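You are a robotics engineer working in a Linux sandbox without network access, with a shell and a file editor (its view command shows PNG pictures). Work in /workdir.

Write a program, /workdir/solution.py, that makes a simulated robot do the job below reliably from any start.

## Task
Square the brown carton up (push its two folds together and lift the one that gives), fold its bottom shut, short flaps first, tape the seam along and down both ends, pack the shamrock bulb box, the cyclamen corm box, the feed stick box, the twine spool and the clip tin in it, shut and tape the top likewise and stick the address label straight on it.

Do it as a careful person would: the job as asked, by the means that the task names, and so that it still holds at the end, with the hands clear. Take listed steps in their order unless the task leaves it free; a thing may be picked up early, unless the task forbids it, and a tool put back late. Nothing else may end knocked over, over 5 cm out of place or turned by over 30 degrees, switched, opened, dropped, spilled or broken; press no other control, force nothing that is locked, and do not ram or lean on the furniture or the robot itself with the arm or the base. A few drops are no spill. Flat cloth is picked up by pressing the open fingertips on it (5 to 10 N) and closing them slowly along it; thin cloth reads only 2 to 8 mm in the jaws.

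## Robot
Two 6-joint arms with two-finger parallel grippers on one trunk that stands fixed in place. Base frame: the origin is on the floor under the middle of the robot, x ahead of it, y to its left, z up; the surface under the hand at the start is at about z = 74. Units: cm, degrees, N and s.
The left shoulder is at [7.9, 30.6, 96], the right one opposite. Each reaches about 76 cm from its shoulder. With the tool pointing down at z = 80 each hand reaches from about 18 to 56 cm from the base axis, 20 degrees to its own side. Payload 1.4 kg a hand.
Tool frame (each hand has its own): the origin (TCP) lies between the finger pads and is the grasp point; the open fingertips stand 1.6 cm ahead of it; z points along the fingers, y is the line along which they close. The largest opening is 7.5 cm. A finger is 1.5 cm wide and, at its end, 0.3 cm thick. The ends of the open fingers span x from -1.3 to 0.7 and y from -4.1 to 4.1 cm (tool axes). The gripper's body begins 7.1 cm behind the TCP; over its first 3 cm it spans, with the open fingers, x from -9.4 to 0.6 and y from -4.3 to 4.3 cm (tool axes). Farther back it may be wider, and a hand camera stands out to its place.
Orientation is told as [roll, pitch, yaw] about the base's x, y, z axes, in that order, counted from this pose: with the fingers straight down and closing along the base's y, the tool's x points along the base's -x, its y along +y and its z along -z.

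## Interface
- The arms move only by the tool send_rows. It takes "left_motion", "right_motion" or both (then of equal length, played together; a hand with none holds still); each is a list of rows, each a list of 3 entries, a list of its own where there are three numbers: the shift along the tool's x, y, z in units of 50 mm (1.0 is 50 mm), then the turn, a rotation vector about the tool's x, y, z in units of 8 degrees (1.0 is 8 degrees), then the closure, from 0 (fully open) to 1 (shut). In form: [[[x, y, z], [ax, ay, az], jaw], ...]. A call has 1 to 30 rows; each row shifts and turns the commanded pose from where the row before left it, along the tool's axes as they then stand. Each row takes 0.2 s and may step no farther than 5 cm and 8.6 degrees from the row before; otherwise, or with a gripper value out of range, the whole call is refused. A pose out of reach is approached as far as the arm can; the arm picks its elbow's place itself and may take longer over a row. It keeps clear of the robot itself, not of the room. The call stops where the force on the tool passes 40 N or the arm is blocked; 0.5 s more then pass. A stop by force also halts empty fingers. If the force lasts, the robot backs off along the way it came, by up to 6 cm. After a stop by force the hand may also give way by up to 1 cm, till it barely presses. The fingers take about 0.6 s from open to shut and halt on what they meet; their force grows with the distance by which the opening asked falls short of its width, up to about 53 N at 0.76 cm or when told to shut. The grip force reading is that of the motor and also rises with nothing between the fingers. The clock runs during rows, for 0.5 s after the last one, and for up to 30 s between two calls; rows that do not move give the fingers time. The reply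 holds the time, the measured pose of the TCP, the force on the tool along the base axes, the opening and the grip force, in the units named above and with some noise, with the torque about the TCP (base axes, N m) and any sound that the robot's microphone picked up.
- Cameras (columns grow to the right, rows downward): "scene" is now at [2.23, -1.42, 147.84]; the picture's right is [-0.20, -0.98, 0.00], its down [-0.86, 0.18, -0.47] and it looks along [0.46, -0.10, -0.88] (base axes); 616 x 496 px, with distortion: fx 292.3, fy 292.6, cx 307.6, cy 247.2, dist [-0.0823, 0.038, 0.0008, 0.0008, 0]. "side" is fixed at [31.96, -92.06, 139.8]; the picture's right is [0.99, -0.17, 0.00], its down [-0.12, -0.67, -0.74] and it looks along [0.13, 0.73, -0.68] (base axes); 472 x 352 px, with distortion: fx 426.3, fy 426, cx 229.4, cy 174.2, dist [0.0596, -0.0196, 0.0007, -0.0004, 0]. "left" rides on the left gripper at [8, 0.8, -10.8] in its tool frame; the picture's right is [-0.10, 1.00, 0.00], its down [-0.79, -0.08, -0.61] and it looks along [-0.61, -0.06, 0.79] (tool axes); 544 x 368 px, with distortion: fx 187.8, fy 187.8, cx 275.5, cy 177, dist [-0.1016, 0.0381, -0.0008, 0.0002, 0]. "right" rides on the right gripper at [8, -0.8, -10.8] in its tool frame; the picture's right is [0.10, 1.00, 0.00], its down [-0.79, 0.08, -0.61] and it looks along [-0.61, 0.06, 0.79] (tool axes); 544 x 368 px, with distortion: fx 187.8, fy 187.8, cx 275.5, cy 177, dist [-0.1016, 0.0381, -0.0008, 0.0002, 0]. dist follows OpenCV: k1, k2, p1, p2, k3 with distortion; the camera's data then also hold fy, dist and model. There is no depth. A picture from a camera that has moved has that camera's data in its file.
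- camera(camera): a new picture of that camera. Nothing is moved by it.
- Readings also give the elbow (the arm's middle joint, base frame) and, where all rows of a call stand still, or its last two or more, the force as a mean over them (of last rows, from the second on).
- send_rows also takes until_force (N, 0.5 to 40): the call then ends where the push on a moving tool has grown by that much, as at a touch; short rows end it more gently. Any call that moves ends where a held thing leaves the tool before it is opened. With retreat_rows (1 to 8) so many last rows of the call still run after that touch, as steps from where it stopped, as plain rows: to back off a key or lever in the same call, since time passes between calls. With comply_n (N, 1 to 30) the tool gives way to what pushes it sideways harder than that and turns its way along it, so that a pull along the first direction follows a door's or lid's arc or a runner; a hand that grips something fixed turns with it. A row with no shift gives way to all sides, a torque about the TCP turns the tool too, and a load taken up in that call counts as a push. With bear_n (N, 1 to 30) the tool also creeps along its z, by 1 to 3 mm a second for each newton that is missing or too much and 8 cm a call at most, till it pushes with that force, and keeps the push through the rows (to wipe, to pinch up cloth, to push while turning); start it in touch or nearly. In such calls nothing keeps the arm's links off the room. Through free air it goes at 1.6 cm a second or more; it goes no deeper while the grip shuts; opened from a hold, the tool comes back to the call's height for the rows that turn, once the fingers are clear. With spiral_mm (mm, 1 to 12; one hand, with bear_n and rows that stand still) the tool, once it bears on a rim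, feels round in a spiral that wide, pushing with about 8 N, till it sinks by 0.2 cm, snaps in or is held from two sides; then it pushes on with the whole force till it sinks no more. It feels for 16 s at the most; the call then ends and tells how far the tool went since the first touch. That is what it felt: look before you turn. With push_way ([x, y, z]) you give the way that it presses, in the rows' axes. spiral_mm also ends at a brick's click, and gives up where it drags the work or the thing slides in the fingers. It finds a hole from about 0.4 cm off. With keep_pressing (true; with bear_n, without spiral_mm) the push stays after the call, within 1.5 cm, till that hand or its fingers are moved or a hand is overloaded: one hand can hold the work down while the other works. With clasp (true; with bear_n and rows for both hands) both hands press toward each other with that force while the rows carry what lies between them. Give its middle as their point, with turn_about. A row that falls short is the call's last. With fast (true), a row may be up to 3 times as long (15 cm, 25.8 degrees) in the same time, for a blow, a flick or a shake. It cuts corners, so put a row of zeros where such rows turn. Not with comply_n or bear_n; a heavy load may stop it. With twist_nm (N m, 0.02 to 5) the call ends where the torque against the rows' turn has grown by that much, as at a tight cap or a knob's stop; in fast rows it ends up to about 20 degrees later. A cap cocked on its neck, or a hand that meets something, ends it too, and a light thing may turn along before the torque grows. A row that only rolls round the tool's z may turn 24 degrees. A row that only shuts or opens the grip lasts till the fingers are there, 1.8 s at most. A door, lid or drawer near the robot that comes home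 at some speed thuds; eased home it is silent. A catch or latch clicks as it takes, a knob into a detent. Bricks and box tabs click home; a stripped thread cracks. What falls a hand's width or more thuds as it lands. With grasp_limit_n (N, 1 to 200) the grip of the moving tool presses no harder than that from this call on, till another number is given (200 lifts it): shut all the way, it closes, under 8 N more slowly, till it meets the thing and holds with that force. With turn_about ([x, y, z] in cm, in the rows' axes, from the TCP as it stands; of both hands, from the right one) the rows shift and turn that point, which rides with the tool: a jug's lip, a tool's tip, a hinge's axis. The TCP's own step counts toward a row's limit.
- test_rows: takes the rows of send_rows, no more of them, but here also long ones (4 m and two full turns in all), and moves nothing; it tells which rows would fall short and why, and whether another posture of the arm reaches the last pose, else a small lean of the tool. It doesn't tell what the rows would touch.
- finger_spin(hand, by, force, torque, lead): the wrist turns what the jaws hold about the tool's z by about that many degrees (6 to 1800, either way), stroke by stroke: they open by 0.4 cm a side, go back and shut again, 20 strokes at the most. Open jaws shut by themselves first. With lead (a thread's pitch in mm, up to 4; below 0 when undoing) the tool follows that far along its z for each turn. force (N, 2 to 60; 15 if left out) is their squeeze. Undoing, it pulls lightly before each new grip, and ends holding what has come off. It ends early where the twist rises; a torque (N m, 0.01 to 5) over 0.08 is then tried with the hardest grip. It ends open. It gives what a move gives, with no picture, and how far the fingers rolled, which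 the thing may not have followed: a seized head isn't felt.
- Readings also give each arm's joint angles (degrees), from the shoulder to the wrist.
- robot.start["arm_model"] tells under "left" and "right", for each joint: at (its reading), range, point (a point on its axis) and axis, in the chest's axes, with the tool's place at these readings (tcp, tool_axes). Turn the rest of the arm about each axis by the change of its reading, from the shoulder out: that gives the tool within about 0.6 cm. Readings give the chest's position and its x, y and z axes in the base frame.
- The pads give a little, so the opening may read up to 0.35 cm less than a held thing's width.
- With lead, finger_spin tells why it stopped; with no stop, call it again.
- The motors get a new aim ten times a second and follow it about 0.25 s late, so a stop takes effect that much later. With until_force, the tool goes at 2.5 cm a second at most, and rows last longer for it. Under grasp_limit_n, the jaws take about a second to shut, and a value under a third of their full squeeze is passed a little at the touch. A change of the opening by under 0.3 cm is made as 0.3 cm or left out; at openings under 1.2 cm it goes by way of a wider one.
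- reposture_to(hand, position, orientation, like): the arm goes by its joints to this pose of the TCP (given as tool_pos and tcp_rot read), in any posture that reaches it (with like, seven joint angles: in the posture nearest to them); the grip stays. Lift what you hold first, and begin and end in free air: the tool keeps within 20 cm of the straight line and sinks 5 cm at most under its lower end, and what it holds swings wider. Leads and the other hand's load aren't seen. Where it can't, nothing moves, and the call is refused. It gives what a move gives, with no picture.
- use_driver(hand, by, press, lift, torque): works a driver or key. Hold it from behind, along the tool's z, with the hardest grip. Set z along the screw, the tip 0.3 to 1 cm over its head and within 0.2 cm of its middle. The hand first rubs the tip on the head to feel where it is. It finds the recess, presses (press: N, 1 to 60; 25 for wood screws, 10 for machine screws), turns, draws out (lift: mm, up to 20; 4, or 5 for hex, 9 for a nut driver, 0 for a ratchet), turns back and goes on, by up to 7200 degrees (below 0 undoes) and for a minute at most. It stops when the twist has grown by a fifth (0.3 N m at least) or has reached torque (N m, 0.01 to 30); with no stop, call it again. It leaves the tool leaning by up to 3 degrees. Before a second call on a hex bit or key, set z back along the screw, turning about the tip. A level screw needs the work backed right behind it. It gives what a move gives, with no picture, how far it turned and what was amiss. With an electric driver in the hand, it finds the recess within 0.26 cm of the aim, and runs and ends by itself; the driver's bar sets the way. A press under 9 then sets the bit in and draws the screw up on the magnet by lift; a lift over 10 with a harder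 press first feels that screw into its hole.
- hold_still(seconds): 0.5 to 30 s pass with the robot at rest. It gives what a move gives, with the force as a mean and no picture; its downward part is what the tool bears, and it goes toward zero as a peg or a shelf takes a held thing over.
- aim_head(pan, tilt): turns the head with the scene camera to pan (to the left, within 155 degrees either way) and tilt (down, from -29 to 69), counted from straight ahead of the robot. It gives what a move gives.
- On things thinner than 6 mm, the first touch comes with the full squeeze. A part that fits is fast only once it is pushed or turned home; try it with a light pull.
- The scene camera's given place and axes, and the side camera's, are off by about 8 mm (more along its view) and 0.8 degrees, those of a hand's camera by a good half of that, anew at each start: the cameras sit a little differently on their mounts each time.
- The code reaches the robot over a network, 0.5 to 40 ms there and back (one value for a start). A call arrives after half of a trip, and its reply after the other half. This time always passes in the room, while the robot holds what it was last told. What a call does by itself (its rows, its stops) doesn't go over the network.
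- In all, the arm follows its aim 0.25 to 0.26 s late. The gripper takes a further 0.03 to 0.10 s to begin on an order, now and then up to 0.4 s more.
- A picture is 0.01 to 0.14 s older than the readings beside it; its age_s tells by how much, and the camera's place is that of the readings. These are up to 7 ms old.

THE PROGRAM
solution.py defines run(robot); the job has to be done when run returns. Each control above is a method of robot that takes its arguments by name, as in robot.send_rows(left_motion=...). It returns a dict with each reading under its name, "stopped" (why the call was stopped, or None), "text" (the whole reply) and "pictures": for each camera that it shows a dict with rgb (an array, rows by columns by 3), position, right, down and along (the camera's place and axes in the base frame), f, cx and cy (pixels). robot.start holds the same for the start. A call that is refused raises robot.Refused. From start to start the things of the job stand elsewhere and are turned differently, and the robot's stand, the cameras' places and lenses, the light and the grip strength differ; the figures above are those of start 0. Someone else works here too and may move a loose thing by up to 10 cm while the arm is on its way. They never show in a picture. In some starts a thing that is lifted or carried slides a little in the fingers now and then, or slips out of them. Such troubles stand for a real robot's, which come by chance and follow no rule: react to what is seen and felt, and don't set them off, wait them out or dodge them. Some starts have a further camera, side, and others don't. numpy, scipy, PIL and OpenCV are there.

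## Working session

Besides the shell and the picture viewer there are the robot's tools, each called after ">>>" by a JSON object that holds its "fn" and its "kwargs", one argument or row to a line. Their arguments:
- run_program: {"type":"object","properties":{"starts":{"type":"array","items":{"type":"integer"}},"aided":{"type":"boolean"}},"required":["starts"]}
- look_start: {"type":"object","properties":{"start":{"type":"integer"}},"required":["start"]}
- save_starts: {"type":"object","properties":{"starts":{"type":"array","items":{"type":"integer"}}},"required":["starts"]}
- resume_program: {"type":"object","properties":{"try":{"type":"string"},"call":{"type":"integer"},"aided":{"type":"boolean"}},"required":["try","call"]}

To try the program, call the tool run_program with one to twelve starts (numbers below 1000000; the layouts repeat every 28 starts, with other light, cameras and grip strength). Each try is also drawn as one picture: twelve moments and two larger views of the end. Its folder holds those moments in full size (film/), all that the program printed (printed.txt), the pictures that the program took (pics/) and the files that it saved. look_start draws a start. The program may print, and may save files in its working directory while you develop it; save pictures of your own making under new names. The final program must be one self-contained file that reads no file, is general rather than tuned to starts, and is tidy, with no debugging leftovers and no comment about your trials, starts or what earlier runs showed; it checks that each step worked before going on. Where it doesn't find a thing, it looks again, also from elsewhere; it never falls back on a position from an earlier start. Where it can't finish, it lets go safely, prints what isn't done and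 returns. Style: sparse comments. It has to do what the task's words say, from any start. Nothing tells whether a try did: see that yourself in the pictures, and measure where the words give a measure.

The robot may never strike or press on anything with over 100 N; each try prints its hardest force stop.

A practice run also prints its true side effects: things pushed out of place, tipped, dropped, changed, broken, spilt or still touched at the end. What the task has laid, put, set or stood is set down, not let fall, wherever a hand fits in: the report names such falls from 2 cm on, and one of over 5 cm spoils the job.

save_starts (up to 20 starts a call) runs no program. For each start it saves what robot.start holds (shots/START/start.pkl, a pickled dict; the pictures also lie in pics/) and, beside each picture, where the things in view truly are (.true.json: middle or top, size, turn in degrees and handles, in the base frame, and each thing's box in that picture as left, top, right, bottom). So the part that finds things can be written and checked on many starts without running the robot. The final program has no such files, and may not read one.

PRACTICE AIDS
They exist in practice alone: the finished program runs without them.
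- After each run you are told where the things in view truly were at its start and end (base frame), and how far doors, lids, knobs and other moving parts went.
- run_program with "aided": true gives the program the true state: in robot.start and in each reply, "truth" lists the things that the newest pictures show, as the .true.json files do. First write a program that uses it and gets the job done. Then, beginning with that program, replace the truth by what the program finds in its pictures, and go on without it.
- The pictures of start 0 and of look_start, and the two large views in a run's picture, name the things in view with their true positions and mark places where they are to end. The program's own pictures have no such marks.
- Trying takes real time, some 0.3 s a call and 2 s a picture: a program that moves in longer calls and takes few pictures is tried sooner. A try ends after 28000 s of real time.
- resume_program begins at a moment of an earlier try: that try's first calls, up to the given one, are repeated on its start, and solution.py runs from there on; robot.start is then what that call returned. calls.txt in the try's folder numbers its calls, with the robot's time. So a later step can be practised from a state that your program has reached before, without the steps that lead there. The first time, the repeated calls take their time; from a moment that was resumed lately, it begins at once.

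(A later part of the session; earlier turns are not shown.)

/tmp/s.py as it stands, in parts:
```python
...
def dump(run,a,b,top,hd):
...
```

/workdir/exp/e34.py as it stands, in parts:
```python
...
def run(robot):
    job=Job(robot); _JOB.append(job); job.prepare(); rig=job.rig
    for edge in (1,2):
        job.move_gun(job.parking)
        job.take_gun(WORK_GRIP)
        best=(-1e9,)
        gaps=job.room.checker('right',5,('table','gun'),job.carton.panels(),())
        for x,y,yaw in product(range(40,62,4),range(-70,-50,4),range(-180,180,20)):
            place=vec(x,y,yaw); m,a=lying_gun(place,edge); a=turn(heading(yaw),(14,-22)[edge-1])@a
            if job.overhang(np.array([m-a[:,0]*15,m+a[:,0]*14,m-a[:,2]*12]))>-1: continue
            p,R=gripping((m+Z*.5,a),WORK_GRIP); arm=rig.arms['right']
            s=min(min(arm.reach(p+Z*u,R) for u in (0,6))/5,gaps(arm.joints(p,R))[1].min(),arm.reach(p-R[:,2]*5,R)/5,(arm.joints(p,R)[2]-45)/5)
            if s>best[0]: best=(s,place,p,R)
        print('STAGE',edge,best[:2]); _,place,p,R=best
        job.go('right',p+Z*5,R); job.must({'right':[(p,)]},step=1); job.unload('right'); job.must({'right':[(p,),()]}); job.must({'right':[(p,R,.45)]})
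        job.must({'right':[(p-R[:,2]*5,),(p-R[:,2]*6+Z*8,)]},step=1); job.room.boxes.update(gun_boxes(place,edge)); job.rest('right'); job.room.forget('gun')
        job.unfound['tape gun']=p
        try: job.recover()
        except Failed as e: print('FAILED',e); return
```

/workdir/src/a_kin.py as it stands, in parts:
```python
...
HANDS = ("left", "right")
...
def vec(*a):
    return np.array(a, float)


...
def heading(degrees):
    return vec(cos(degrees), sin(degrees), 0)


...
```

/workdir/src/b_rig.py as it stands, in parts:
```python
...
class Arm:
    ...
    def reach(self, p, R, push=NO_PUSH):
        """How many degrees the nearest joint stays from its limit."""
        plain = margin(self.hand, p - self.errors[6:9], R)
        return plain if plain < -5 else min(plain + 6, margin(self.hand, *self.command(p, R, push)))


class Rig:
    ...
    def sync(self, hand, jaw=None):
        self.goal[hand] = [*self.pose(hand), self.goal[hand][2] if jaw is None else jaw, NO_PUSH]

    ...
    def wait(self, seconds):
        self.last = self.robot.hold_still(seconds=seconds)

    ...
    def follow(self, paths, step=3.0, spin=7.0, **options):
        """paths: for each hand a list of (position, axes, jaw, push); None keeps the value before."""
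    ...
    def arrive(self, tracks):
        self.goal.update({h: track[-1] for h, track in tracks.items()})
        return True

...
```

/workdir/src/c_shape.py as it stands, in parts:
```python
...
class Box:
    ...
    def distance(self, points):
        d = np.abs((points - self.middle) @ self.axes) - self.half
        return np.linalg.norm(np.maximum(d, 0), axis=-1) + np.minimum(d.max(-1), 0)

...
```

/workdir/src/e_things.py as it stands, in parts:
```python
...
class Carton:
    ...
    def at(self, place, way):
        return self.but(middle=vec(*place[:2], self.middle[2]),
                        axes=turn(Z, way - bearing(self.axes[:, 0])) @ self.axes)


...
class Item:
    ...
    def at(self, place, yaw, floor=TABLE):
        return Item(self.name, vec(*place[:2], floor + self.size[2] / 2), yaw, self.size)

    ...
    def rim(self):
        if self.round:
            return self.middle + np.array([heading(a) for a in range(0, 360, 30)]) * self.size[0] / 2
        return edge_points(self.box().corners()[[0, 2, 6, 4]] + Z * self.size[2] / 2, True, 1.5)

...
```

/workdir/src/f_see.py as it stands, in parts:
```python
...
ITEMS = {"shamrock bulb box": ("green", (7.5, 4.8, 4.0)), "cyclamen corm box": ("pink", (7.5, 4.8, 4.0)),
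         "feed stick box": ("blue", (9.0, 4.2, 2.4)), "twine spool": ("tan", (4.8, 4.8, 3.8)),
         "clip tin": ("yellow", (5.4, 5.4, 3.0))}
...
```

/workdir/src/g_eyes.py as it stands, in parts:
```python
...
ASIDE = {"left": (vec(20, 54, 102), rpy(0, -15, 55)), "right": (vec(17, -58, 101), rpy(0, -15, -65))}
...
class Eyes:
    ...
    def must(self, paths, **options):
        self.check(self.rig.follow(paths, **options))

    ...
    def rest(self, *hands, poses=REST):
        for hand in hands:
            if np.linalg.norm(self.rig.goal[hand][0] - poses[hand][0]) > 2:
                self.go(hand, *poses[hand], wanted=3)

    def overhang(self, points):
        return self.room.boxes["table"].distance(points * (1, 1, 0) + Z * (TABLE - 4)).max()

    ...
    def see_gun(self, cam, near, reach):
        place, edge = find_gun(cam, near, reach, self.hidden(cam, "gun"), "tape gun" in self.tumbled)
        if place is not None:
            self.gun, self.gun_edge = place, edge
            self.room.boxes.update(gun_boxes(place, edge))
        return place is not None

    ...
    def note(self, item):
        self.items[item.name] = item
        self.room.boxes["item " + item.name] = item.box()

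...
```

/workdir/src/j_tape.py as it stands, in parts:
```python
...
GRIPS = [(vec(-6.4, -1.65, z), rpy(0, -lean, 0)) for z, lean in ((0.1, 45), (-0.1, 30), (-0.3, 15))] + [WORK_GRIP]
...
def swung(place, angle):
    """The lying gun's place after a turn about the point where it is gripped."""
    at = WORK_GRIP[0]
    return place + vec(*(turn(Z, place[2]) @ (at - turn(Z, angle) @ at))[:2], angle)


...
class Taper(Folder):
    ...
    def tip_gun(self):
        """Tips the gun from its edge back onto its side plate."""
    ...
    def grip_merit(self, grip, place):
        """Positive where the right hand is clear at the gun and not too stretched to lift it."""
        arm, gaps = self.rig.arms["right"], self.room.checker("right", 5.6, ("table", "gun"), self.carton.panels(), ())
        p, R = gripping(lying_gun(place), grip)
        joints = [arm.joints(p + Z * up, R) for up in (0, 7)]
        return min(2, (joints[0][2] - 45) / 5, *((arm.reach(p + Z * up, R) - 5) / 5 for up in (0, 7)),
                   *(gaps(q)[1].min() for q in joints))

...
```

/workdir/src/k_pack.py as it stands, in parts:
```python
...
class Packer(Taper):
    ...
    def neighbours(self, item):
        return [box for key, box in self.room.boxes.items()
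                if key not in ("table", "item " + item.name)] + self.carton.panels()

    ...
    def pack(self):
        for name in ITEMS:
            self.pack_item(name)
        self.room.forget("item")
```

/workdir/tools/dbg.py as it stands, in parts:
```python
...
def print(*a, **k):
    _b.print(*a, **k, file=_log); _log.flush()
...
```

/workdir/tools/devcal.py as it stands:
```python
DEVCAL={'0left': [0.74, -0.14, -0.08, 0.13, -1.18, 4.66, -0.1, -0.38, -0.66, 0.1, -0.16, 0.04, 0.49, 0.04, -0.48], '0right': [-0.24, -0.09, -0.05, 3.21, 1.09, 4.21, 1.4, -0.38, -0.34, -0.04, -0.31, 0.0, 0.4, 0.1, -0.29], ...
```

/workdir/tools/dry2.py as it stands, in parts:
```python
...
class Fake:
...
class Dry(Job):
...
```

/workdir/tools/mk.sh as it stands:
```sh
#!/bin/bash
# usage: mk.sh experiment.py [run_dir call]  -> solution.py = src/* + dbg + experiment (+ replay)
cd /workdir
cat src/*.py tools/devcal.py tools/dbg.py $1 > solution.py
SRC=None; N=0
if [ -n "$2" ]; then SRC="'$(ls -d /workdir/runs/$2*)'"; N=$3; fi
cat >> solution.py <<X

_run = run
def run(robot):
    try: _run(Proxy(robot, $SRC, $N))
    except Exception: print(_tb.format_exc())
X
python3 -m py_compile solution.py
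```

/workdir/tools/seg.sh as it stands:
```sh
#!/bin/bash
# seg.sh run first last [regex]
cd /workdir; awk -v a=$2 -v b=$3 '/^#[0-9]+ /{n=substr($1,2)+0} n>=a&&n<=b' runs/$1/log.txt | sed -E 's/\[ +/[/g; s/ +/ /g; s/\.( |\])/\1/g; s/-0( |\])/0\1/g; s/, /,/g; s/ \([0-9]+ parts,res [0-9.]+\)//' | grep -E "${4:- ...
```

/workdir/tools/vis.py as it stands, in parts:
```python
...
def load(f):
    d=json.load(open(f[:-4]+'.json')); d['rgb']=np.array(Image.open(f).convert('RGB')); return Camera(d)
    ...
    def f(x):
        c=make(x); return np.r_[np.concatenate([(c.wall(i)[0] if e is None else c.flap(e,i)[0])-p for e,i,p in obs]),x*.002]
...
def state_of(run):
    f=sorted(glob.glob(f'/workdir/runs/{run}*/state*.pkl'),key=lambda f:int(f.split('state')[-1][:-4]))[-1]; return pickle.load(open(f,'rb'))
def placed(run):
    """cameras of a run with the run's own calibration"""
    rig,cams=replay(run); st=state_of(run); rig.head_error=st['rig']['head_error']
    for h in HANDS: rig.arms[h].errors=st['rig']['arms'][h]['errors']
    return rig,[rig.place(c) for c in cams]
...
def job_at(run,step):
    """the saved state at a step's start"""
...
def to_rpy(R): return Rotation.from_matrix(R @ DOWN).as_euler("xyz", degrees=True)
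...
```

```bash
cd /workdir && W=150 tools/seg.sh 130_start1060 66 73; python3 - <<'E'
s=open('exp/e34.py').read()
s=s.replace("(14,-22)[edge-1]","(7,-18)[edge-1]").replace("(p,R,.45)","(p,R,.3)").replace("job.must({'right':[(p-R[:,2]*5,),(p-R[:,2]*6+Z*8,)]},step=1);","rig.wait(1); [rig.follow({'right':[(p-R[:,2]*5,),(p-R[:,2]*6+Z*8,)]},step=1) or rig.follow({'right':[(p-R[:,2]*5,),(p-R[:,2]*6+Z*8,)]},step=1)];").replace("m+Z*.5","m+Z*.2")
open('exp/e34.py','w').write(s)
E
tools/mk.sh exp/e34.py
```

```text
#68 161s go<<module> | r p[47.4 -68.6 83.9] e[0.4 -0.1 0.2] a1 F[0 0 -3] o2.18
#69 162s <module> | r p[47.3 -68.5 79.7] e[0.3 0 1.1] a3 F[-3 6 1] o2.18
#70 163s <module> | r p[47.3 -68.7 79.5] e[0.3 -0.2 0.8] a5 F[0 -1 2] o2.18
#71 164s <module> | r p[47.3 -68.8 80.3] e[0.3 -0.3 1.6] a7 F[-1 1 3] o4.06
#72 167s <module> | r p[41 -68.7 85.4] e[0 0.3 -2.2] a2 F[2 -3 -6] o4.17
 >> #73 stopped in row 1 (right hand): the held thing left the tool; the commanded pose is now the measured one stopped in row 1 (right hand): the hel
#73 168s go<rest | r p[41.3 -68.9 87.7] e[17.3 -16.9 -15.3] a99 F[-1 2 0] o4.09
Traceback (most recent call last):
 File "solution.py",line 2899,in run
 try: _run(Proxy(robot,None,0))
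 ~~~~^^^^^^^^^^^^^^^^^^^^^^^
 File "solution.py",line 2892,in run
 job.must({'right':[(p-R[:,2]*5,),(p-R[:,2]*6+Z*8,)]},step=1); job.room.boxes.update(gun_boxes(place,edge)); job.rest('right'); job.room.forget('gun')
 ~~~~~~~~^^^^^^^^^
 File "solution.py",line 1209,in rest
 self.go(hand,*poses[hand],wanted=3)
 ~~~~~~~^^^^^^^^^^^^^^^^^^^^^^^^^^^^^^
 File "solution.py",line 1204,in go
 self.check(self.room.travel(hand,p,R,jaw,wanted,extra=self.carton.panels() if self.carton else (),**more))
 ~~~~~~~~~~^^^^^^^^^^^^^^^^^^^^^^^^^^^^^^^^^^^^^^^^^^^^^^^^^^^^^^^^^^^^^^^^^^^^^^^^^^^^^^^^^^^^^^^^^^^^^^^^^^^^^^
 File "solution.py",line 1198,in check
 raise Failed(f"a move was cut short: {self.rig.last['stopped'] or 'out of reach'}")
<run_path>.Failed: a move was cut short: stopped in row 1 (right hand): the held thing left the tool; the commanded pose is now the measured one
```

>>> {"fn": "run_program", "kwargs": {
  "starts": [1060],
  "aided": true
}}

```text
start 1060: the program ran to its end; ended at 194 s after 88 calls; force stops 0; side effects: none; picture: runs/131_start1060/film.png
truly, at the start (base frame, cm): shamrock bulb box middle [26.9, 2.4, 76.0], turned 89.0 degrees; brown carton inside top [36.0, -20.8, 82.8], turned -92.0 degrees; cyclamen corm box middle [40.1, 0.9, 76.0], turned -140.0 degrees; feed stick box middle [40.1, 26.4, 75.2], turned -155.0 degrees; twine spool middle [37.2, 11.4, 75.9], turned -105.0 degrees; clip tin middle [25.1, 18.6, 75.5], turned 91.0 degrees; address label middle [52.7, 3.1, 81.5], turned -112.0 degrees; brown carton left bottom flap middle [31.6, -17.1, 74.9], turned to 0.0 degrees (shut 90.0, open 0.0); brown carton front bottom flap middle [31.1, -20.6, 74.2], turned to 0.0 degrees (shut 90.0, open 0.0);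 brown carton left wall middle [40.6, -17.4, 74.9], turned to 2.0 degrees (shut 90.0, open 0.0); label feeder middle [55.1, 2.1, 77.7], turned -112.0 degrees; brown carton back bottom flap middle [30.6, -37.6, 75.2], turned to 0.0 degrees (shut 90.0, open 0.0); brown carton left top flap middle [49.6, -17.7, 74.9], turned to 0.0 degrees (shut 90.0, open 0.0); brown carton front top flap middle [49.9, -21.2, 74.2], turned to 0.0 degrees (shut 90.0, open 0.0); brown carton back wall middle [40.0, -37.9, 75.2], turned to 178.0 degrees (shut 90.0, open 0.0); brown carton right bottom flap middle [30.9, -41.1, 74.5], turned to -0.0 degrees (shut 90.0, open 0.0)
truly, at the end (base frame, cm): brown carton middle [40.5, -20.9, 74.2], turned -92.0 degrees; shamrock bulb box middle [26.9, 2.4, 76.0], turned 89.0 degrees; brown carton inside top [36.0, -20.8, 82.8], turned -92.0 degrees; cyclamen corm box middle [40.1, 0.9, 76.0], turned -140.0 degrees; feed stick box middle [40.1, 26.4, 75.2], turned -155.0 degrees; twine spool middle [37.2, 11.4, 75.9], turned -105.0 degrees; clip tin middle [25.1, 18.6, 75.5], turned 91.0 degrees; address label middle [52.7, 3.1, 81.5], turned -112.0 degrees; red tape gun middle [47.1, -69.8, 76.9], turned 68.0 degrees; brown carton right wall middle [39.9, -41.4, 74.5], turned to 2.0 degrees (shut 90.0, open 0.0); brown carton right top flap middle [48.9, -41.7, 74.5], turned to -0.0 degrees (shut 90.0, open 0.0); brown carton right bottom flap middle [30.9, -41.1, 74.5], turned to -0.0 degrees (shut 90.0, open 0.0); brown carton back wall middle [40.0, -37.9, 75.2], turned to 178.0 degrees (shut 90.0, open 0.0); spider plantlet middle [39.9, 63.3, 79.8], turned 90.0 degrees; brown carton back top flap middle [49.4, -38.2, 75.2], turned to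 0.0 degrees (shut 90.0, open 0.0); brown carton back bottom flap middle [30.6, -37.6, 75.2], turned to 0.0 degrees (shut 90.0, open 0.0)
truly, parts that move: brown carton left bottom flap turns from 90 (shut) to 0 (open) degrees: 0 at the start, 0 to 0 on the way, 0 at the end; brown carton front bottom flap turns from 90 (shut) to 0 (open) degrees: 0 at the start, 0 to 0 on the way, 0 at the end; brown carton left wall turns from 90 (shut) to 0 (open) degrees: 2 at the start, 2 to 2 on the way, 2 at the end; brown carton back bottom flap turns from 90 (shut) to 0 (open) degrees: 0 at the start, 0 to 0 on the way, 0 at the end; brown carton left top flap turns from 90 (shut) to 0 (open) degrees: 0 at the start, 0 to 0 on the way, 0 at the end; brown carton front top flap turns from 90 (shut) to 0 (open) degrees: 0 at the start, 0 to 0 on the way, 0 at the end; brown carton back wall turns from 90 (shut) to 0 (open) degrees: 178 at the start, 178 to 178 on the way, 178 at the end; brown carton right bottom flap turns from 90 (shut) to 0 (open) degrees: -0 at the start, -0 to -0 on the way, -0 at the end
```

```bash
cd /workdir && for r in runs/131*; do echo $r; grep -E "STAGE|SEE gun|tip_gun|FAILED|Error|>>|Failed" $r/log.txt | cut -c1-170; done
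```

```text
runs/131_start1060
#48 SEE gun by scene: [ 43.9 -63.6  20.6] TRUE [43.4, -63.6, 76.9] y21.0 t0
#51 SEE gun by right: [ 43.7 -64.   20.6] TRUE [43.4, -63.6, 76.9] y21.0 t0
#60 SEE gun by right: [  42.3  -68.5 -110.7] TRUE [41.4, -68.8, 76.9] y-111.0 t0
#62 SEE gun by right: [  42.1  -68.7 -111.5] TRUE [41.4, -68.8, 76.9] y-111.0 t0
STAGE 1 (np.float64(1.323202092026375), array([ 40., -62.,  80.]))
#82 SEE gun by scene: [ 47.5 -69.9  69.2] TRUE [47.1, -69.8, 76.9] y68.0 t0
#86 SEE gun by right: [ 47.8 -70.1  69.4] TRUE [47.1, -69.8, 76.9] y68.0 t0
    raise Failed("the tape gun was not gripped")
<run_path>.Failed: the tape gun was not gripped
```

```bash
cd /workdir && W=150 tools/seg.sh 131_start1060 83 88 | head -8; cat > /tmp/t.py <<'E'
exec(open('tools/vis.py').read())
J,rs=job_at('128_start1038',5)
rig,cams=placed('128_start1038'); c=[c for c in cams if c.n==249][0]
J.rig.last=[r[2] for r in rs[:249] if r[0]!='camera'][-1]
for h in HANDS: J.rig.sync(h)
J.tumbled.add('tape gun'); print(J.see_gun(c,vec(49,-58,0),30),J.gun,J.gun_edge)
def play(tracks,o):
    print({h:(t[-1][0].round(1),to_rpy(t[-1][1]).round(),round(J.rig.arms[h].reach(*t[-1][:2]))) for h,t in tracks.items()}); return J.rig.arrive(tracks)
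J.rig.play=play; J.rig.settle=lambda h:None
J.tip_gun(); print(J.room.cost,J.gun)
for yaw in range(-180,180,30):
    print(yaw,[round(max(J.grip_merit(g,swung(vec(x,y,yaw),s)) for g in GRIPS for s in (0,-20,20,-35,35)),1) for x,y in ((47,-62),(47,-70),(55,-60),(42,-55))])
E
python3 /tmp/t.py
```

```text
#83 184s go<rest | l p[25.9 46.1 102.1] e[-0.1 0.1 0.1] a0 F[1 1 0] o7.5
#85 191s go<take_gun | r p[45.7 -76.4 86.5] e[-0.2 -0.2 0.1] a1 F[-3 4 -1] o7.5
#86 SEE gun by right: [47.8 -70.1 69.4] TRUE [47.1,-69.8,76.9] y68.0 t0
#87 193s take_gun<move_gun | r p[42.9 -70.4 76.5] e[-4.2 6.3 -0.1] a1 F[-4 6 1] o7.5
#88 194s take_gun<move_gun | r p[43 -70.3 76.1] e[-4.1 6.4 -0.5] a1 F[1 -1 0] o0.0
Traceback (most recent call last):
 File "solution.py",line 2899,in run
 try: _run(Proxy(robot,None,0))
True [ 61.41 -59.66 -66.5 ] 1
{'right': (array([ 67.8, -60. ,  89.1]), array([-30., -51.,   3.]), 6)}
{'right': (array([ 58.3, -64.2,  89.2]), array([-26., -49.,  -1.]), 45)}
{'right': (array([ 17., -58., 101.]), array([  0., -15., -65.]), 17)}
0.0988672006765709 [ 54.99 -62.45 -66.5 ]
-180 [np.float64(-12.2), np.float64(-20.0), np.float64(-23.1), np.float64(-1.7)]
-150 [np.float64(-6.2), np.float64(-9.9), np.float64(-16.3), 2]
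-120 [2, 2, np.float64(1.5), 2]
-90 [2, 2, 2, 2]
-60 [2, 2, 2, 2]
-30 [2, 2, 2, 2]
0 [2, 2, 2, 2]
30 [2, 2, 2, 2]
60 [np.float64(-0.0), np.float64(-12.9), np.float64(-6.2), 2]
90 [np.float64(-13.1), np.float64(-23.3), np.float64(-21.6), np.float64(1.0)]
120 [np.float64(-16.6), np.float64(-26.6), np.float64(-26.1), np.float64(-3.1)]
150 [np.float64(-16.7), np.float64(-25.5), np.float64(-27.3), np.float64(-6.2)]
```

```bash
cd /workdir && cat tools/dry2.py tools/dryall.sh tools/dry_more.py | cut -c1-250; ls runs/*/rec.pkl | wc -l
```

```text
"""Kinematic dry run of the whole job with ideal perception: dry2.py layouts [-v] [upto step]"""
import sys,time,traceback
exec(open('/workdir/tools/vis.py').read())
TB=pickle.load(open('/workdir/tools/tables.pkl','rb'))
GUNS={1:(53.9,-45,-4),2:(61,-69,-14),9:(50,-55,7),13:(50,-69,10),20:(47,-73,29),23:(49,-53,29),4:(50,-49,10),5:(50,-49,10),14:(50,-49,10)}
import os
if os.path.exists('/workdir/tools/guns.txt'): GUNS.update({int(l.split()[0]):tuple(map(float,l.split()[1:4])) for l in open('/workdir/tools/guns.txt')})
V='-v' in sys.argv
class Fake:
    def __init__(s,start): s.start=dict(start); s.at={}; s.rows=0; s.calls=0
    def send_rows(s,**k):
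        r=dict(J.rig.last); r.update(stopped=None,text=''); s.calls+=1
        for h in HANDS:
            if h+'_motion' in k:
                p,R=s.at.get(h) or J.rig.cmd[h]; p=p.copy()
                for d,w,j in k[h+'_motion']:
                    p=p+R@np.array(d)*5; R=R@from_rotvec(np.array(w)*8)
                s.at[h]=(p,R); r[h+'_tool_pos']=p; r[h+'_tcp_rot']=to_rpy(R); r[h+'_opening']=max(7.5*(1-j),J.width if j==1 else 0); n=len(k[h+'_motion'])
        s.rows+=n; return r
    def hold_still(s,seconds): return J.rig.last
    def aim_head(s,pan,tilt): return J.rig.last
def where():
    return '/'.join([f.name for f in traceback.extract_stack() if f.filename=='<string>' and f.name not in ('must','follow','travel','stroke','approach','roll','go','<genexpr>','<listcomp>','play')][-2:])
def flag(kind,v):
    k=(STEP,where(),kind); FL[k]=max(FL.get(k,0),v)
class Dry(Job):
    width=0
    def survey(s):
        L=layout(N); tb=TB[N][0].copy(); tb[1]={12:30,27:35}.get(N,tb[1]); s.table=tb=np.round(tb/5)*5; fl=true_flat(N); s.carton=lying_carton(fl,heading(fl[2]),2)
        po=poster_box(TB[N][1] if N in (1,2,9,13,20,23) else vec(tb[0]+43,tb[1]-60,0))
        s.room.boxes={"table":table_box(*tb,8),"poster":Box(po.middle+po.axes[:,0],po.axes,po.half*2+(3,2,2))}
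        t=L['address label']; s.feeder=vec(*t['centre'][:2],t['yaw']+90); s.room.boxes.update(feeder_boxes(s.feeder,7.5))
        g=vec(*fl[:2],0)+heading(fl[2])*43+heading(fl[2]+90)*5
        s.gun=vec(*GUNS.get(N,(min(g[0],60),g[1],np.clip(fl[2]+100,-15,29)))); s.room.boxes.update(gun_boxes(s.gun))
        for k in ITEMS: s.note(Item(k,L[k]['centre'],L[k]['yaw'],ITEMS[k][1]))
        s.rest(*HANDS,poses=ASIDE)
    def seek(s,name,*a): s.width=ITEMS[name][1][1] if name in ITEMS else 2.3
    def see_gun(s,*a): return True
    def see_carton(s,*g,**k): s.carton=g[0] if g else s.carton; return s.carton
    def relay(s,item,*a):
        Job.relay(s,item,*a); NOTE.append(f"{item.name[:2]}>{s.items[item.name].middle[0]:.0f},{s.items[item.name].middle[1]:.0f}")
exec(open('/workdir/tools/dry_more.py').read())
Rig.look=lambda s,n:None
_stroke=Room.stroke
def stroke(s,hand,*a,**k):
    r=_stroke(s,hand,*a,**k)
    if s.cost>CT and 'opening_place' not in where() and 'drag' not in where(): flag('cost'+hand[0],s.cost)
    return r
Room.stroke=stroke; CT=12
_play=Rig.play
def play(s,tracks,options):
    for h,t in tracks.items():
        for p,R,j,push in t[::2]+t[-1:]:
            c=s.arms[h].command(p,R,push); r=reachable(h,*c,push[1]); e=np.linalg.norm(rotvec(c[1].T@r[1]))+5*np.linalg.norm(c[0]+c[1]@push[1]-r[0]-r[1]@push[1])
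            if e>4: flag('reach'+h[0],e)
            pts=np.vstack([*hand_points(round(max(7.5*(1-j),0),1)),J.room.held[h]])@R.T+p
            for k,b in J.room.boxes.items():
                d=b.distance(pts).min()
                if d<0.1 and k!='table' and not (k.startswith('gun') and 'gun' in where()) and not (k.startswith('feeder l') and 'label' in where()) and not (k.startswith('item') and (where().endswith('drag') or np.linalg.norm((b.middle-p)[:2])<2.5 o
    return _play(s,tracks,options)
Rig.play=play
upto=int(sys.argv[2]) if len(sys.argv)>2 and sys.argv[2].isdigit() else 99
for N in eval(sys.argv[1]):
    fake=Fake(pickle.load(open(f'/workdir/shots/{N}/start.pkl','rb'))); J=Dry(fake); FL={}; NOTE=[]; t0=time.time(); err=''
    try:
        for STEP,(name,f) in enumerate(J.steps()[:upto]): f(); NOTE+=["|"] if STEP in (1,5) else []
    except Exception as e: err=f'FAIL {STEP} {e} '+'/'.join(f.name for f in traceback.extract_tb(e.__traceback__)[1:]) if isinstance(e,Failed) else traceback.format_exc()
    print(f"{N}: r{J.roll_spot} s{J.spot} p{J.pack_spot} {' '.join(NOTE)} {time.time()-t0:.0f}s",err)
    if FL: print('    ','; '.join(f"{k[0]}:{k[1]} {k[2]} {v:.{1 if v<5 else 0}f}" for k,v in FL.items()),flush=True)
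#!/bin/bash
cd /workdir; export OMP_NUM_THREADS=1 OPENBLAS_NUM_THREADS=1
L=${2:-"[n for n in range(28) if n not in (5,14)]"}
python3 tools/dry2.py "$L[::2]" $1 > /tmp/d0.txt 2>&1 & python3 tools/dry2.py "$L[1::2]" $1 > /tmp/d1.txt 2>&1; wait; cat /tmp/d0.txt /tmp/d1.txt

def to_rpy(R): return Rotation.from_matrix(R @ DOWN).as_euler("xyz", degrees=True)
import warnings; warnings.simplefilter('ignore')
_path=Room.path
def path(s,hand,q0,q1,gap,wanted):
    try: return _path(s,hand,q0,q1,gap,wanted)
    except Failed:
        for q in (q0,q1):
            p,R=chain(hand,q)[2:]; pts=np.vstack([*hand_points(7.5*(1-J.rig.goal[hand][2]))])@R.T+p
            near=sorted((b.distance(pts).min().round(1),k) for k,b in list(s.boxes.items())+[(f'c{i}',b) for i,b in enumerate(J.carton.panels())])[:2]
            print('   path',hand,q.round(),p.round(),round(gap(q),1),[(float(a),b) for a,b in near])
        raise
Room.path=path

def slide(s,there): NOTE.append(f"slide{(there.middle-s.carton.middle)[:2].round()}{bearing(there.axes[:,0])-bearing(s.carton.axes[:,0]):.0f}"); Job.slide(s,there)
Dry.slide=slide

def drag(s,item):
    r=Job.drag(s,item); NOTE.append(f"drag-{item.name[:2]}{(s.items[item.name].middle-item.middle)[:2].round()}" if r else f"nodrag-{item.name[:2]}"); return r
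Dry.drag=drag

def DBG(*a): NOTE.append(str(np.round(a,1)))

def _ot(s,flat,left,right):
    s.must({"left":[left],"right":[(right[0][0]+flat.axes[:,0]*3,)]+right[1:]}); s.must({"right":[(right[3][0]+flat.axes[:,0]*4,right[3][1],1,NO_PUSH)]}); NOTE.append(f"[r{to_rpy(right[0][1])[2]:.0f} l{to_rpy(left[1])[2]:.0f}]")
Dry.crack=_ot

def _st(s,near,angles,free=()): return s.see_carton(lying_carton(near.wall(0)[0],near.axes[:,0],angles[0]))
Dry.roller_height=lambda s:-1
def _la(s,hand,name,see,near): s.width=ITEMS[name][1][1] if name in ITEMS else 2.3
Dry.look_again=_la
Dry.see_tube=_st
_tf=Job.take_flap
def _take_flap(s,i,pose): s.width=0.35; _tf(s,i,pose)
Dry.take_flap=_take_flap
_carry=Job.carry
def _c(s,place,way,roll=0,lift=1.2):
    s.width=0; _carry(s,place,way,roll,lift); NOTE.append('R' if roll else 'd')
Dry.carry=_c
def _stand_see(s,*g,**k):
    s.carton=g[0] if g else s.carton; return s.carton
_pose=Rig.pose
Rig.pose=lambda s,h: tuple(s.goal[h][:2]) if h in s.goal and not isinstance(s.goal[h],tuple) and s.last is not s.robot.start else _pose(s,h)

def find_label(cam,pinch,way,*a): return pinch,way
_roll=Job.roll
def _r(s,steps,brace=None): _roll(s,steps,brace); return 'rip'*5+('snap' if steps[-1][1]==4 else '')
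Dry.roll=_r

Fake.Refused=RuntimeError

def top_view(zones,name):
    W=np.full((520,800,3),255,np.uint8); px=lambda p:(int((50-p[1])*6),int((95-p[0])*6))
    def rect(b,col,th=1): cv2.polylines(W,[np.array([px(p) for p in cv2.convexHull(np.float32(b.corners()[:,:2]))[:,0]])],True,col,th)
    for k,b in J.room.boxes.items(): rect(b,(0,0,0),2); cv2.putText(W,k.replace('item ','')[:4],px(b.middle),0,.4,(0,0,0))
    for b in J.carton.panels(): rect(b,(0,90,160))
    for z in zones: rect(z,(0,0,255))
    for y in (30,-30): cv2.circle(W,px((6,y)),4,(0,0,0),-1)
    cv2.imwrite(name,W)
_relay=Dry.relay
def _rl(s,item,zones,slots):
    try: return _relay(s,item,zones,slots)
    except Failed: top_view(zones,f'/workdir/v/top{N}.png'); raise
Dry.relay=_rl

def find_roller(cam,middle,axes): return middle+axes@ROLLER
211
```

```bash
cd /workdir && python3 - <<'E'
exec(open('tools/vis.py').read())
E=[]
for d in sorted(glob.glob('runs/1[0-2]*')):
    fs=sorted(glob.glob(d+'/state*.pkl'),key=lambda f:int(f.split('state')[-1][:-4]))
    if len(fs)>2:
        s=pickle.load(open(fs[-1],'rb')); E.append({h:s['rig']['arms'][h]['errors'] for h in HANDS})
pickle.dump(E,open('tools/errors.pkl','wb')); print(len(E))
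s=open('tools/dry2.py').read()
s=s.replace('''        s.rest(*HANDS,poses=ASIDE)
''','''        if SEED:
            rng=np.random.default_rng(SEED*100+N); E=pickle.load(open('/workdir/tools/errors.pkl','rb'))
            for h in HANDS: s.rig.arms[h].errors=E[rng.integers(len(E))][h]; s.rig.sync(h)
            s.room.rng=rng
            for k in list(ITEMS)+[rng.choice(list(ITEMS))]*int(rng.random()<.6):
                far=.4 if type(k) is str else 10; it=s.items[k]
                for _ in range(50):
                    t=it.at(it.middle+heading(rng.uniform(0,360))*rng.uniform(.3,1)*far,it.yaw+rng.normal()*2*far)
                    if s.overhang(t.rim())<0 and min(b.distance(t.rim()).min() for b in s.neighbours(t))>1:
                        s.note(t); NOTE.extend([f'~{k[:2]}{t.middle[:2].round()}']*(far>1)); break
        s.rest(*HANDS,poses=ASIDE)
''').replace("V='-v' in sys.argv","V='-v' in sys.argv; SEED=int(os.environ.get('SEED',0))").replace('print(f"{N}: r{J.roll_spot} s{J.spot} p{J.pack_spot} ','print(f"{N}/{SEED}: ')
open('tools/dry2.py','w').write(s)
E
cat > tools/fuzz.sh <<'E'
#!/bin/bash
# usage: fuzz.sh upto seeds...
cd /workdir; export OMP_NUM_THREADS=1 OPENBLAS_NUM_THREADS=1; U=$1; shift
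for s in "$@"; do SEED=$s nice python3 tools/dry2.py "[n for n in range(28) if n not in (5,14)]" $U > /tmp/fuzz$s.txt 2>&1; done
E
chmod +x tools/fuzz.sh
cat > /tmp/t.py <<'E'
import sys; sys.argv=['x','[]']
exec(open('tools/dry2.py').read())
J0,rs=job_at('128_start180',6); N=12; STEP=6; FL={}; NOTE=[]
fake=Fake([r[2] for r in rs[:315] if r[0]!='camera'][-1]); J=Dry(fake); rig,room=J.rig,J.room
vars(J).update({k:v for k,v in vars(J0).items() if k not in('rig','room')}); rig.arms=J0.rig.arms; room.boxes=J0.room.boxes
for h in HANDS: rig.sync(h)
print({k[:2]:v.middle[:2].round() for k,v in J.items.items()})
t0=time.time(); J.pack(); print(NOTE,FL,time.time()-t0)
E
python3 /tmp/t.py; grep -n "set_down<relay\|drag" runs/128_start180/log.txt | awk 'NR%2==0' | head -6 | cut -c1-80
```

```text
107
{'sh': array([40., 27.]), 'cy': array([70., 27.]), 'fe': array([40., 14.]), 'tw': array([56., 20.]), 'cl': array([65., 19.])}
['sh>42,4', 'nodrag-cy', 'tw>37,4', 'nodrag-cy', 'cl>47,7', 'tw>50,14', 'fe>40,19', 'cl>50,24', 'cy>40,4', 'cl>40,4'] {(6, 'flag/where', 'hitr shamrock'): np.float64(0.43769246681956736), (6, 'flag/where', 'hitr feed sti'): np.float64(0.5102727525049762)} 22.217479467391968
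35:#58 138s set_down<relay | l p[38.5 27.  83.8] e[-0.2 -0.  -0.3] a0 F[ 0.  0. 
45:#69 170s set_down<relay | r p[50.4  3.3 84.4] e[0.2 0.1 0.3] a1 F[ 0. -2. -1.
263:#271 704s set_down<relay | l p[64.4 19.7 82.6] e[-0.2  0.  -0.5] a1 F[-0.  1
272:#280 728s set_down<relay | l p[68.6 26.9 83.6] e[-0.1 -0.1 -0.5] a0 F[-3.  1
281:#289 746s set_down<relay | l p[39.9 14.5 82.8] e[-0.1  0.  -0.3] a0 F[-0.  1
320:#324 827s set_down<relay | l p[42.5  4.6 83.7] e[ 0.1  0.1 -0.4] a0 F[-1.  1
```

```bash
cd /workdir && (nohup tools/fuzz.sh 7 1 2 >/dev/null 2>&1 &) ; (nohup tools/fuzz.sh 99 3 >/dev/null 2>&1 &); tools/mk.sh exp/job.py
```

```text
(no output)
```

>>> {"fn": "run_program", "kwargs": {
  "starts": [206,207,208,209,210,211,212,213,214,215,216,217],
  "aided": true
}}

```text
start 206: the program ran to its end; ended at 1390 s after 540 calls; force stops 0; side effects: none; picture: runs/132_start206/film.png
truly, at the start (base frame, cm): brown carton middle [45.5, -23.7, 74.2], turned -115.0 degrees; shamrock bulb box middle [28.7, -3.9, 76.0], turned -74.0 degrees; brown carton inside top [41.5, -21.9, 82.8], turned -115.0 degrees; cyclamen corm box middle [45.5, -0.8, 76.0], turned -97.0 degrees; feed stick box middle [45.0, 13.6, 75.2], turned -137.0 degrees; twine spool middle [31.5, 12.3, 75.9], turned 20.0 degrees; clip tin middle [36.5, -0.5, 75.5], turned -180.0 degrees; address label middle [54.1, -1.2, 81.5], turned -84.0 degrees; brown carton front bottom flap middle [37.0, -19.8, 74.2], turned to 0.0 degrees (shut 90.0, open 0.0); brown carton left bottom flap middle [38.8, -16.8, 74.9], turned to 0.0 degrees (shut 90.0, open 0.0); brown carton back bottom flap middle [29.9, -35.3, 75.2], turned to 0.0 degrees (shut 90.0, open 0.0); spider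 plantlet middle [44.9, 58.3, 79.8], turned 90.0 degrees; brown carton left wall middle [47.0, -20.6, 74.9], turned to 2.0 degrees (shut 90.0, open 0.0); brown carton right bottom flap middle [28.8, -38.6, 74.5], turned to -0.0 degrees (shut 90.0, open 0.0); brown carton back wall middle [38.5, -39.2, 75.2], turned to 178.0 degrees (shut 90.0, open 0.0); spider plantlet middle [51.9, 58.3, 79.8], turned 90.0 degrees
truly, at the end (base frame, cm): brown carton middle [48.9, -19.3, 79.2], turned -51.0 degrees; shamrock bulb box middle [48.4, -27.3, 76.7], turned -50.0 degrees; brown carton inside top [42.2, -24.9, 74.8], turned -51.0 degrees; cyclamen corm box middle [43.8, -31.6, 76.7], turned -49.0 degrees; feed stick box middle [40.7, -17.7, 75.9], turned -47.0 degrees; twine spool middle [35.5, -20.6, 76.6], turned 49.0 degrees; clip tin middle [39.9, -25.7, 75.8], turned -129.0 degrees; address label middle [38.5, -26.4, 84.5], turned -139.0 degrees; spider plantlet middle [44.9, 58.3, 79.8], turned 90.0 degrees; brown carton back wall middle [35.4, -30.3, 79.2], turned to 89.9 degrees (shut 90.0, open 0.0); brown carton back top flap middle [38.8, -27.6, 84.3], turned to 90.2 degrees (shut 90.0, open 0.0); spider plantlet middle [51.9, 58.3, 79.8], turned 90.0 degrees; brown carton right top flap middle [47.2, -30.9, 83.9], turned to 90.0 degrees (shut 90.0, open 0.0); red tape gun middle [43.0, -67.0, 76.9], turned 6.0 degrees; blue vial middle [46.5, 69.0, 78.1], turned 90.0 degrees; brown carton left top flap middle [37.1, -18.8, 83.9], turned to 90.0 degrees (shut 90.0, open 0.0)
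truly, parts that move: brown carton front bottom flap turns from 90 (shut) to 0 (open) degrees: 0 at the start, -0.4 to 90.3 on the way, 90 at the end; brown carton left bottom flap turns from 90 (shut) to 0 (open) degrees: 0 at the start, 0 to 133.5 on the way, 89.7 at the end; brown carton back bottom flap turns from 90 (shut) to 0 (open) degrees: 0 at the start, -0.1 to 90.3 on the way, 90 at the end; brown carton left wall turns from 90 (shut) to 0 (open) degrees: 2 at the start, 2 to 135 on the way, 90.1 at the end; brown carton right bottom flap turns from 90 (shut) to 0 (open) degrees: -0 at the start, -0 to 127.9 on the way, 89.7 at the end; brown carton back wall turns from 90 (shut) to 0 (open) degrees: 178 at the start, 45 to 178 on the way, 89.9 at the end; brown carton left top flap turns from 90 (shut) to 0 (open) degrees: 0 at the start, 0 to 126.5 on the way, 90 at the end; brown carton front top flap turns from 90 (shut) to 0 (open) degrees: 0 at the start, 0 to 90.3 on the way, 90.2 at the end

start 207: the program ran to its end; ended at 1394 s after 537 calls; force stops 0; side effects: none; picture: runs/132_start207/film.png
truly, at the start (base frame, cm): brown carton middle [46.9, -20.2, 74.2], turned -79.0 degrees; shamrock bulb box middle [37.0, -0.4, 76.0], turned 172.0 degrees; brown carton inside top [42.5, -21.1, 82.8], turned -79.0 degrees; cyclamen corm box middle [43.5, 8.4, 76.0], turned -118.0 degrees; feed stick box middle [47.8, 24.8, 75.2], turned 171.0 degrees; twine spool middle [36.7, 19.1, 75.9], turned 98.0 degrees; clip tin middle [59.3, 20.2, 75.5], turned -136.0 degrees; address label middle [53.1, 8.0, 81.5], turned -84.0 degrees; brown carton left bottom flap middle [37.4, -18.5, 74.9], turned to 0.0 degrees (shut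 90.0, open 0.0); brown carton front bottom flap middle [37.7, -22.0, 74.2], turned to 0.0 degrees (shut 90.0, open 0.0); brown carton left wall middle [46.2, -16.8, 74.9], turned to 2.0 degrees (shut 90.0, open 0.0); brown carton back bottom flap middle [41.0, -38.7, 75.2], turned to 0.0 degrees (shut 90.0, open 0.0); brown carton left top flap middle [55.1, -15.1, 74.9], turned to 0.0 degrees (shut 90.0, open 0.0); brown carton back wall middle [50.2, -36.9, 75.2], turned to 178.0 degrees (shut 90.0, open 0.0); spider plantlet middle [49.9, 63.3, 79.8], turned 90.0 degrees; brown carton front top flap middle [56.1, -18.4, 74.2], turned to 0.0 degrees (shut 90.0, open 0.0)
truly, at the end (base frame, cm): brown carton middle [48.3, -11.5, 79.2], turned -42.0 degrees; shamrock bulb box middle [49.2, -19.3, 76.7], turned 138.0 degrees; brown carton inside top [42.5, -17.9, 74.8], turned -42.0 degrees; cyclamen corm box middle [45.4, -24.2, 76.7], turned -40.0 degrees; feed stick box middle [39.8, -10.2, 75.9], turned -36.0 degrees; twine spool middle [35.5, -14.7, 76.6], turned -142.0 degrees; clip tin middle [40.6, -18.8, 75.8], turned -78.0 degrees; address label middle [39.4, -20.3, 84.5], turned -131.0 degrees; spider plantlet middle [49.9, 63.3, 79.8], turned 90.0 degrees; brown carton back wall middle [36.7, -24.4, 79.2], turned to 90.1 degrees (shut 90.0, open 0.0); brown carton back top flap middle [39.6, -21.2, 84.3], turned to 90.2 degrees (shut 90.0, open 0.0); red tape gun middle [50.4, -56.0, 76.9], turned 12.0 degrees; brown carton right top flap middle [48.4, -23.2, 83.9], turned to 90.0 degrees (shut 90.0, open 0.0); spider plantlet middle [56.9, 63.3, 79.8], turned 90.0 degrees; brown carton back bottom flap middle [39.6, -21.2, 74.2], turned to 90.0 degrees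 (shut 90.0, open 0.0)
truly, parts that move: brown carton left bottom flap turns from 90 (shut) to 0 (open) degrees: 0 at the start, 0 to 130.8 on the way, 89.7 at the end; brown carton front bottom flap turns from 90 (shut) to 0 (open) degrees: 0 at the start, -0.3 to 90.3 on the way, 90 at the end; brown carton left wall turns from 90 (shut) to 0 (open) degrees: 2 at the start, 2 to 135 on the way, 89.9 at the end; brown carton back bottom flap turns from 90 (shut) to 0 (open) degrees: 0 at the start, -0.1 to 90.3 on the way, 90 at the end; brown carton left top flap turns from 90 (shut) to 0 (open) degrees: 0 at the start, 0 to 127.8 on the way, 90 at the end; brown carton back wall turns from 90 (shut) to 0 (open) degrees: 178 at the start, 45 to 178 on the way, 90.1 at the end; brown carton front top flap turns from 90 (shut) to 0 (open) degrees: 0 at the start, 0 to 90.3 on the way, 90.2 at the end; brown carton back top flap turns from 90 (shut) to 0 (open) degrees: 0 at the start, -3.6 to 90.2 on the way, 90.2 at the end

start 208: the program ran to its end; ended at 1450 s after 569 calls; force stops 0; side effects: none; picture: runs/132_start208/film.png
truly, at the start (base frame, cm): brown carton middle [48.8, -24.5, 74.2], turned -89.0 degrees; shamrock bulb box middle [43.8, -1.5, 76.0], turned -69.0 degrees; brown carton inside top [44.3, -24.6, 82.8], turned -89.0 degrees; cyclamen corm box middle [52.9, -3.2, 76.0], turned -85.0 degrees; feed stick box middle [44.7, 16.2, 75.2], turned -8.0 degrees; twine spool middle [55.8, 20.2, 75.9], turned 106.0 degrees; clip tin middle [43.0, 7.8, 75.5], turned -4.0 degrees; address label middle [62.0, 4.5, 81.5], turned -87.0 degrees; brown carton left bottom flap middle [39.7, -21.1, 74.9], turned to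 0.0 degrees (shut 90.0, open 0.0); brown carton front bottom flap middle [39.4, -24.6, 74.2], turned to 0.0 degrees (shut 90.0, open 0.0); brown carton left wall middle [48.7, -21.0, 74.9], turned to 2.0 degrees (shut 90.0, open 0.0); brown carton back bottom flap middle [39.6, -41.6, 75.2], turned to 0.0 degrees (shut 90.0, open 0.0); spider plantlet middle [54.9, 58.3, 79.8], turned 90.0 degrees; brown carton back wall middle [49.0, -41.5, 75.2], turned to 178.0 degrees (shut 90.0, open 0.0); brown carton left top flap middle [57.7, -20.9, 74.9], turned to 0.0 degrees (shut 90.0, open 0.0); brown carton front top flap middle [58.2, -24.4, 74.2], turned to 0.0 degrees (shut 90.0, open 0.0)
truly, at the end (base frame, cm): brown carton middle [50.0, -11.7, 79.2], turned -41.0 degrees; shamrock bulb box middle [51.3, -19.3, 76.7], turned -40.0 degrees; brown carton inside top [44.3, -18.2, 74.8], turned -41.0 degrees; cyclamen corm box middle [47.4, -24.4, 76.7], turned 142.0 degrees; feed stick box middle [42.8, -10.7, 75.9], turned -38.0 degrees; twine spool middle [38.1, -14.7, 76.6], turned -90.0 degrees; clip tin middle [43.1, -19.1, 75.8], turned -27.0 degrees; address label middle [40.6, -20.4, 84.5], turned -131.0 degrees; brown carton back wall middle [38.5, -24.8, 79.2], turned to 90.1 degrees (shut 90.0, open 0.0); spider plantlet middle [54.9, 58.3, 79.8], turned 90.0 degrees; brown carton back top flap middle [41.4, -21.5, 84.3], turned to 90.2 degrees (shut 90.0, open 0.0); brown carton right top flap middle [50.2, -23.5, 83.9], turned to 90.0 degrees (shut 90.0, open 0.0); spider plantlet middle [61.9, 58.3, 79.8], turned 90.0 degrees; blue vial middle [56.5, 69.0, 78.1], turned 90.0 degrees; brown carton back bottom flap middle [41.4, -21.5, 74.2], turned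 to 90.0 degrees (shut 90.0, open 0.0)
truly, parts that move: brown carton left bottom flap turns from 90 (shut) to 0 (open) degrees: 0 at the start, 0 to 131.2 on the way, 89.7 at the end; brown carton front bottom flap turns from 90 (shut) to 0 (open) degrees: 0 at the start, -1 to 90.3 on the way, 90 at the end; brown carton left wall turns from 90 (shut) to 0 (open) degrees: 2 at the start, 2 to 135 on the way, 89.9 at the end; brown carton back bottom flap turns from 90 (shut) to 0 (open) degrees: 0 at the start, 0 to 90.3 on the way, 90 at the end; brown carton back wall turns from 90 (shut) to 0 (open) degrees: 178 at the start, 45 to 178 on the way, 90.1 at the end; brown carton left top flap turns from 90 (shut) to 0 (open) degrees: 0 at the start, 0 to 127.3 on the way, 90 at the end; brown carton front top flap turns from 90 (shut) to 0 (open) degrees: 0 at the start, -0.5 to 90.3 on the way, 90.3 at the end; brown carton right bottom flap turns from 90 (shut) to 0 (open) degrees: -0 at the start, -0 to 129.2 on the way, 89.7 at the end

start 209: the program ran to its end; ended at 1399 s after 533 calls; force stops 0; side effects: none; picture: runs/132_start209/film.png
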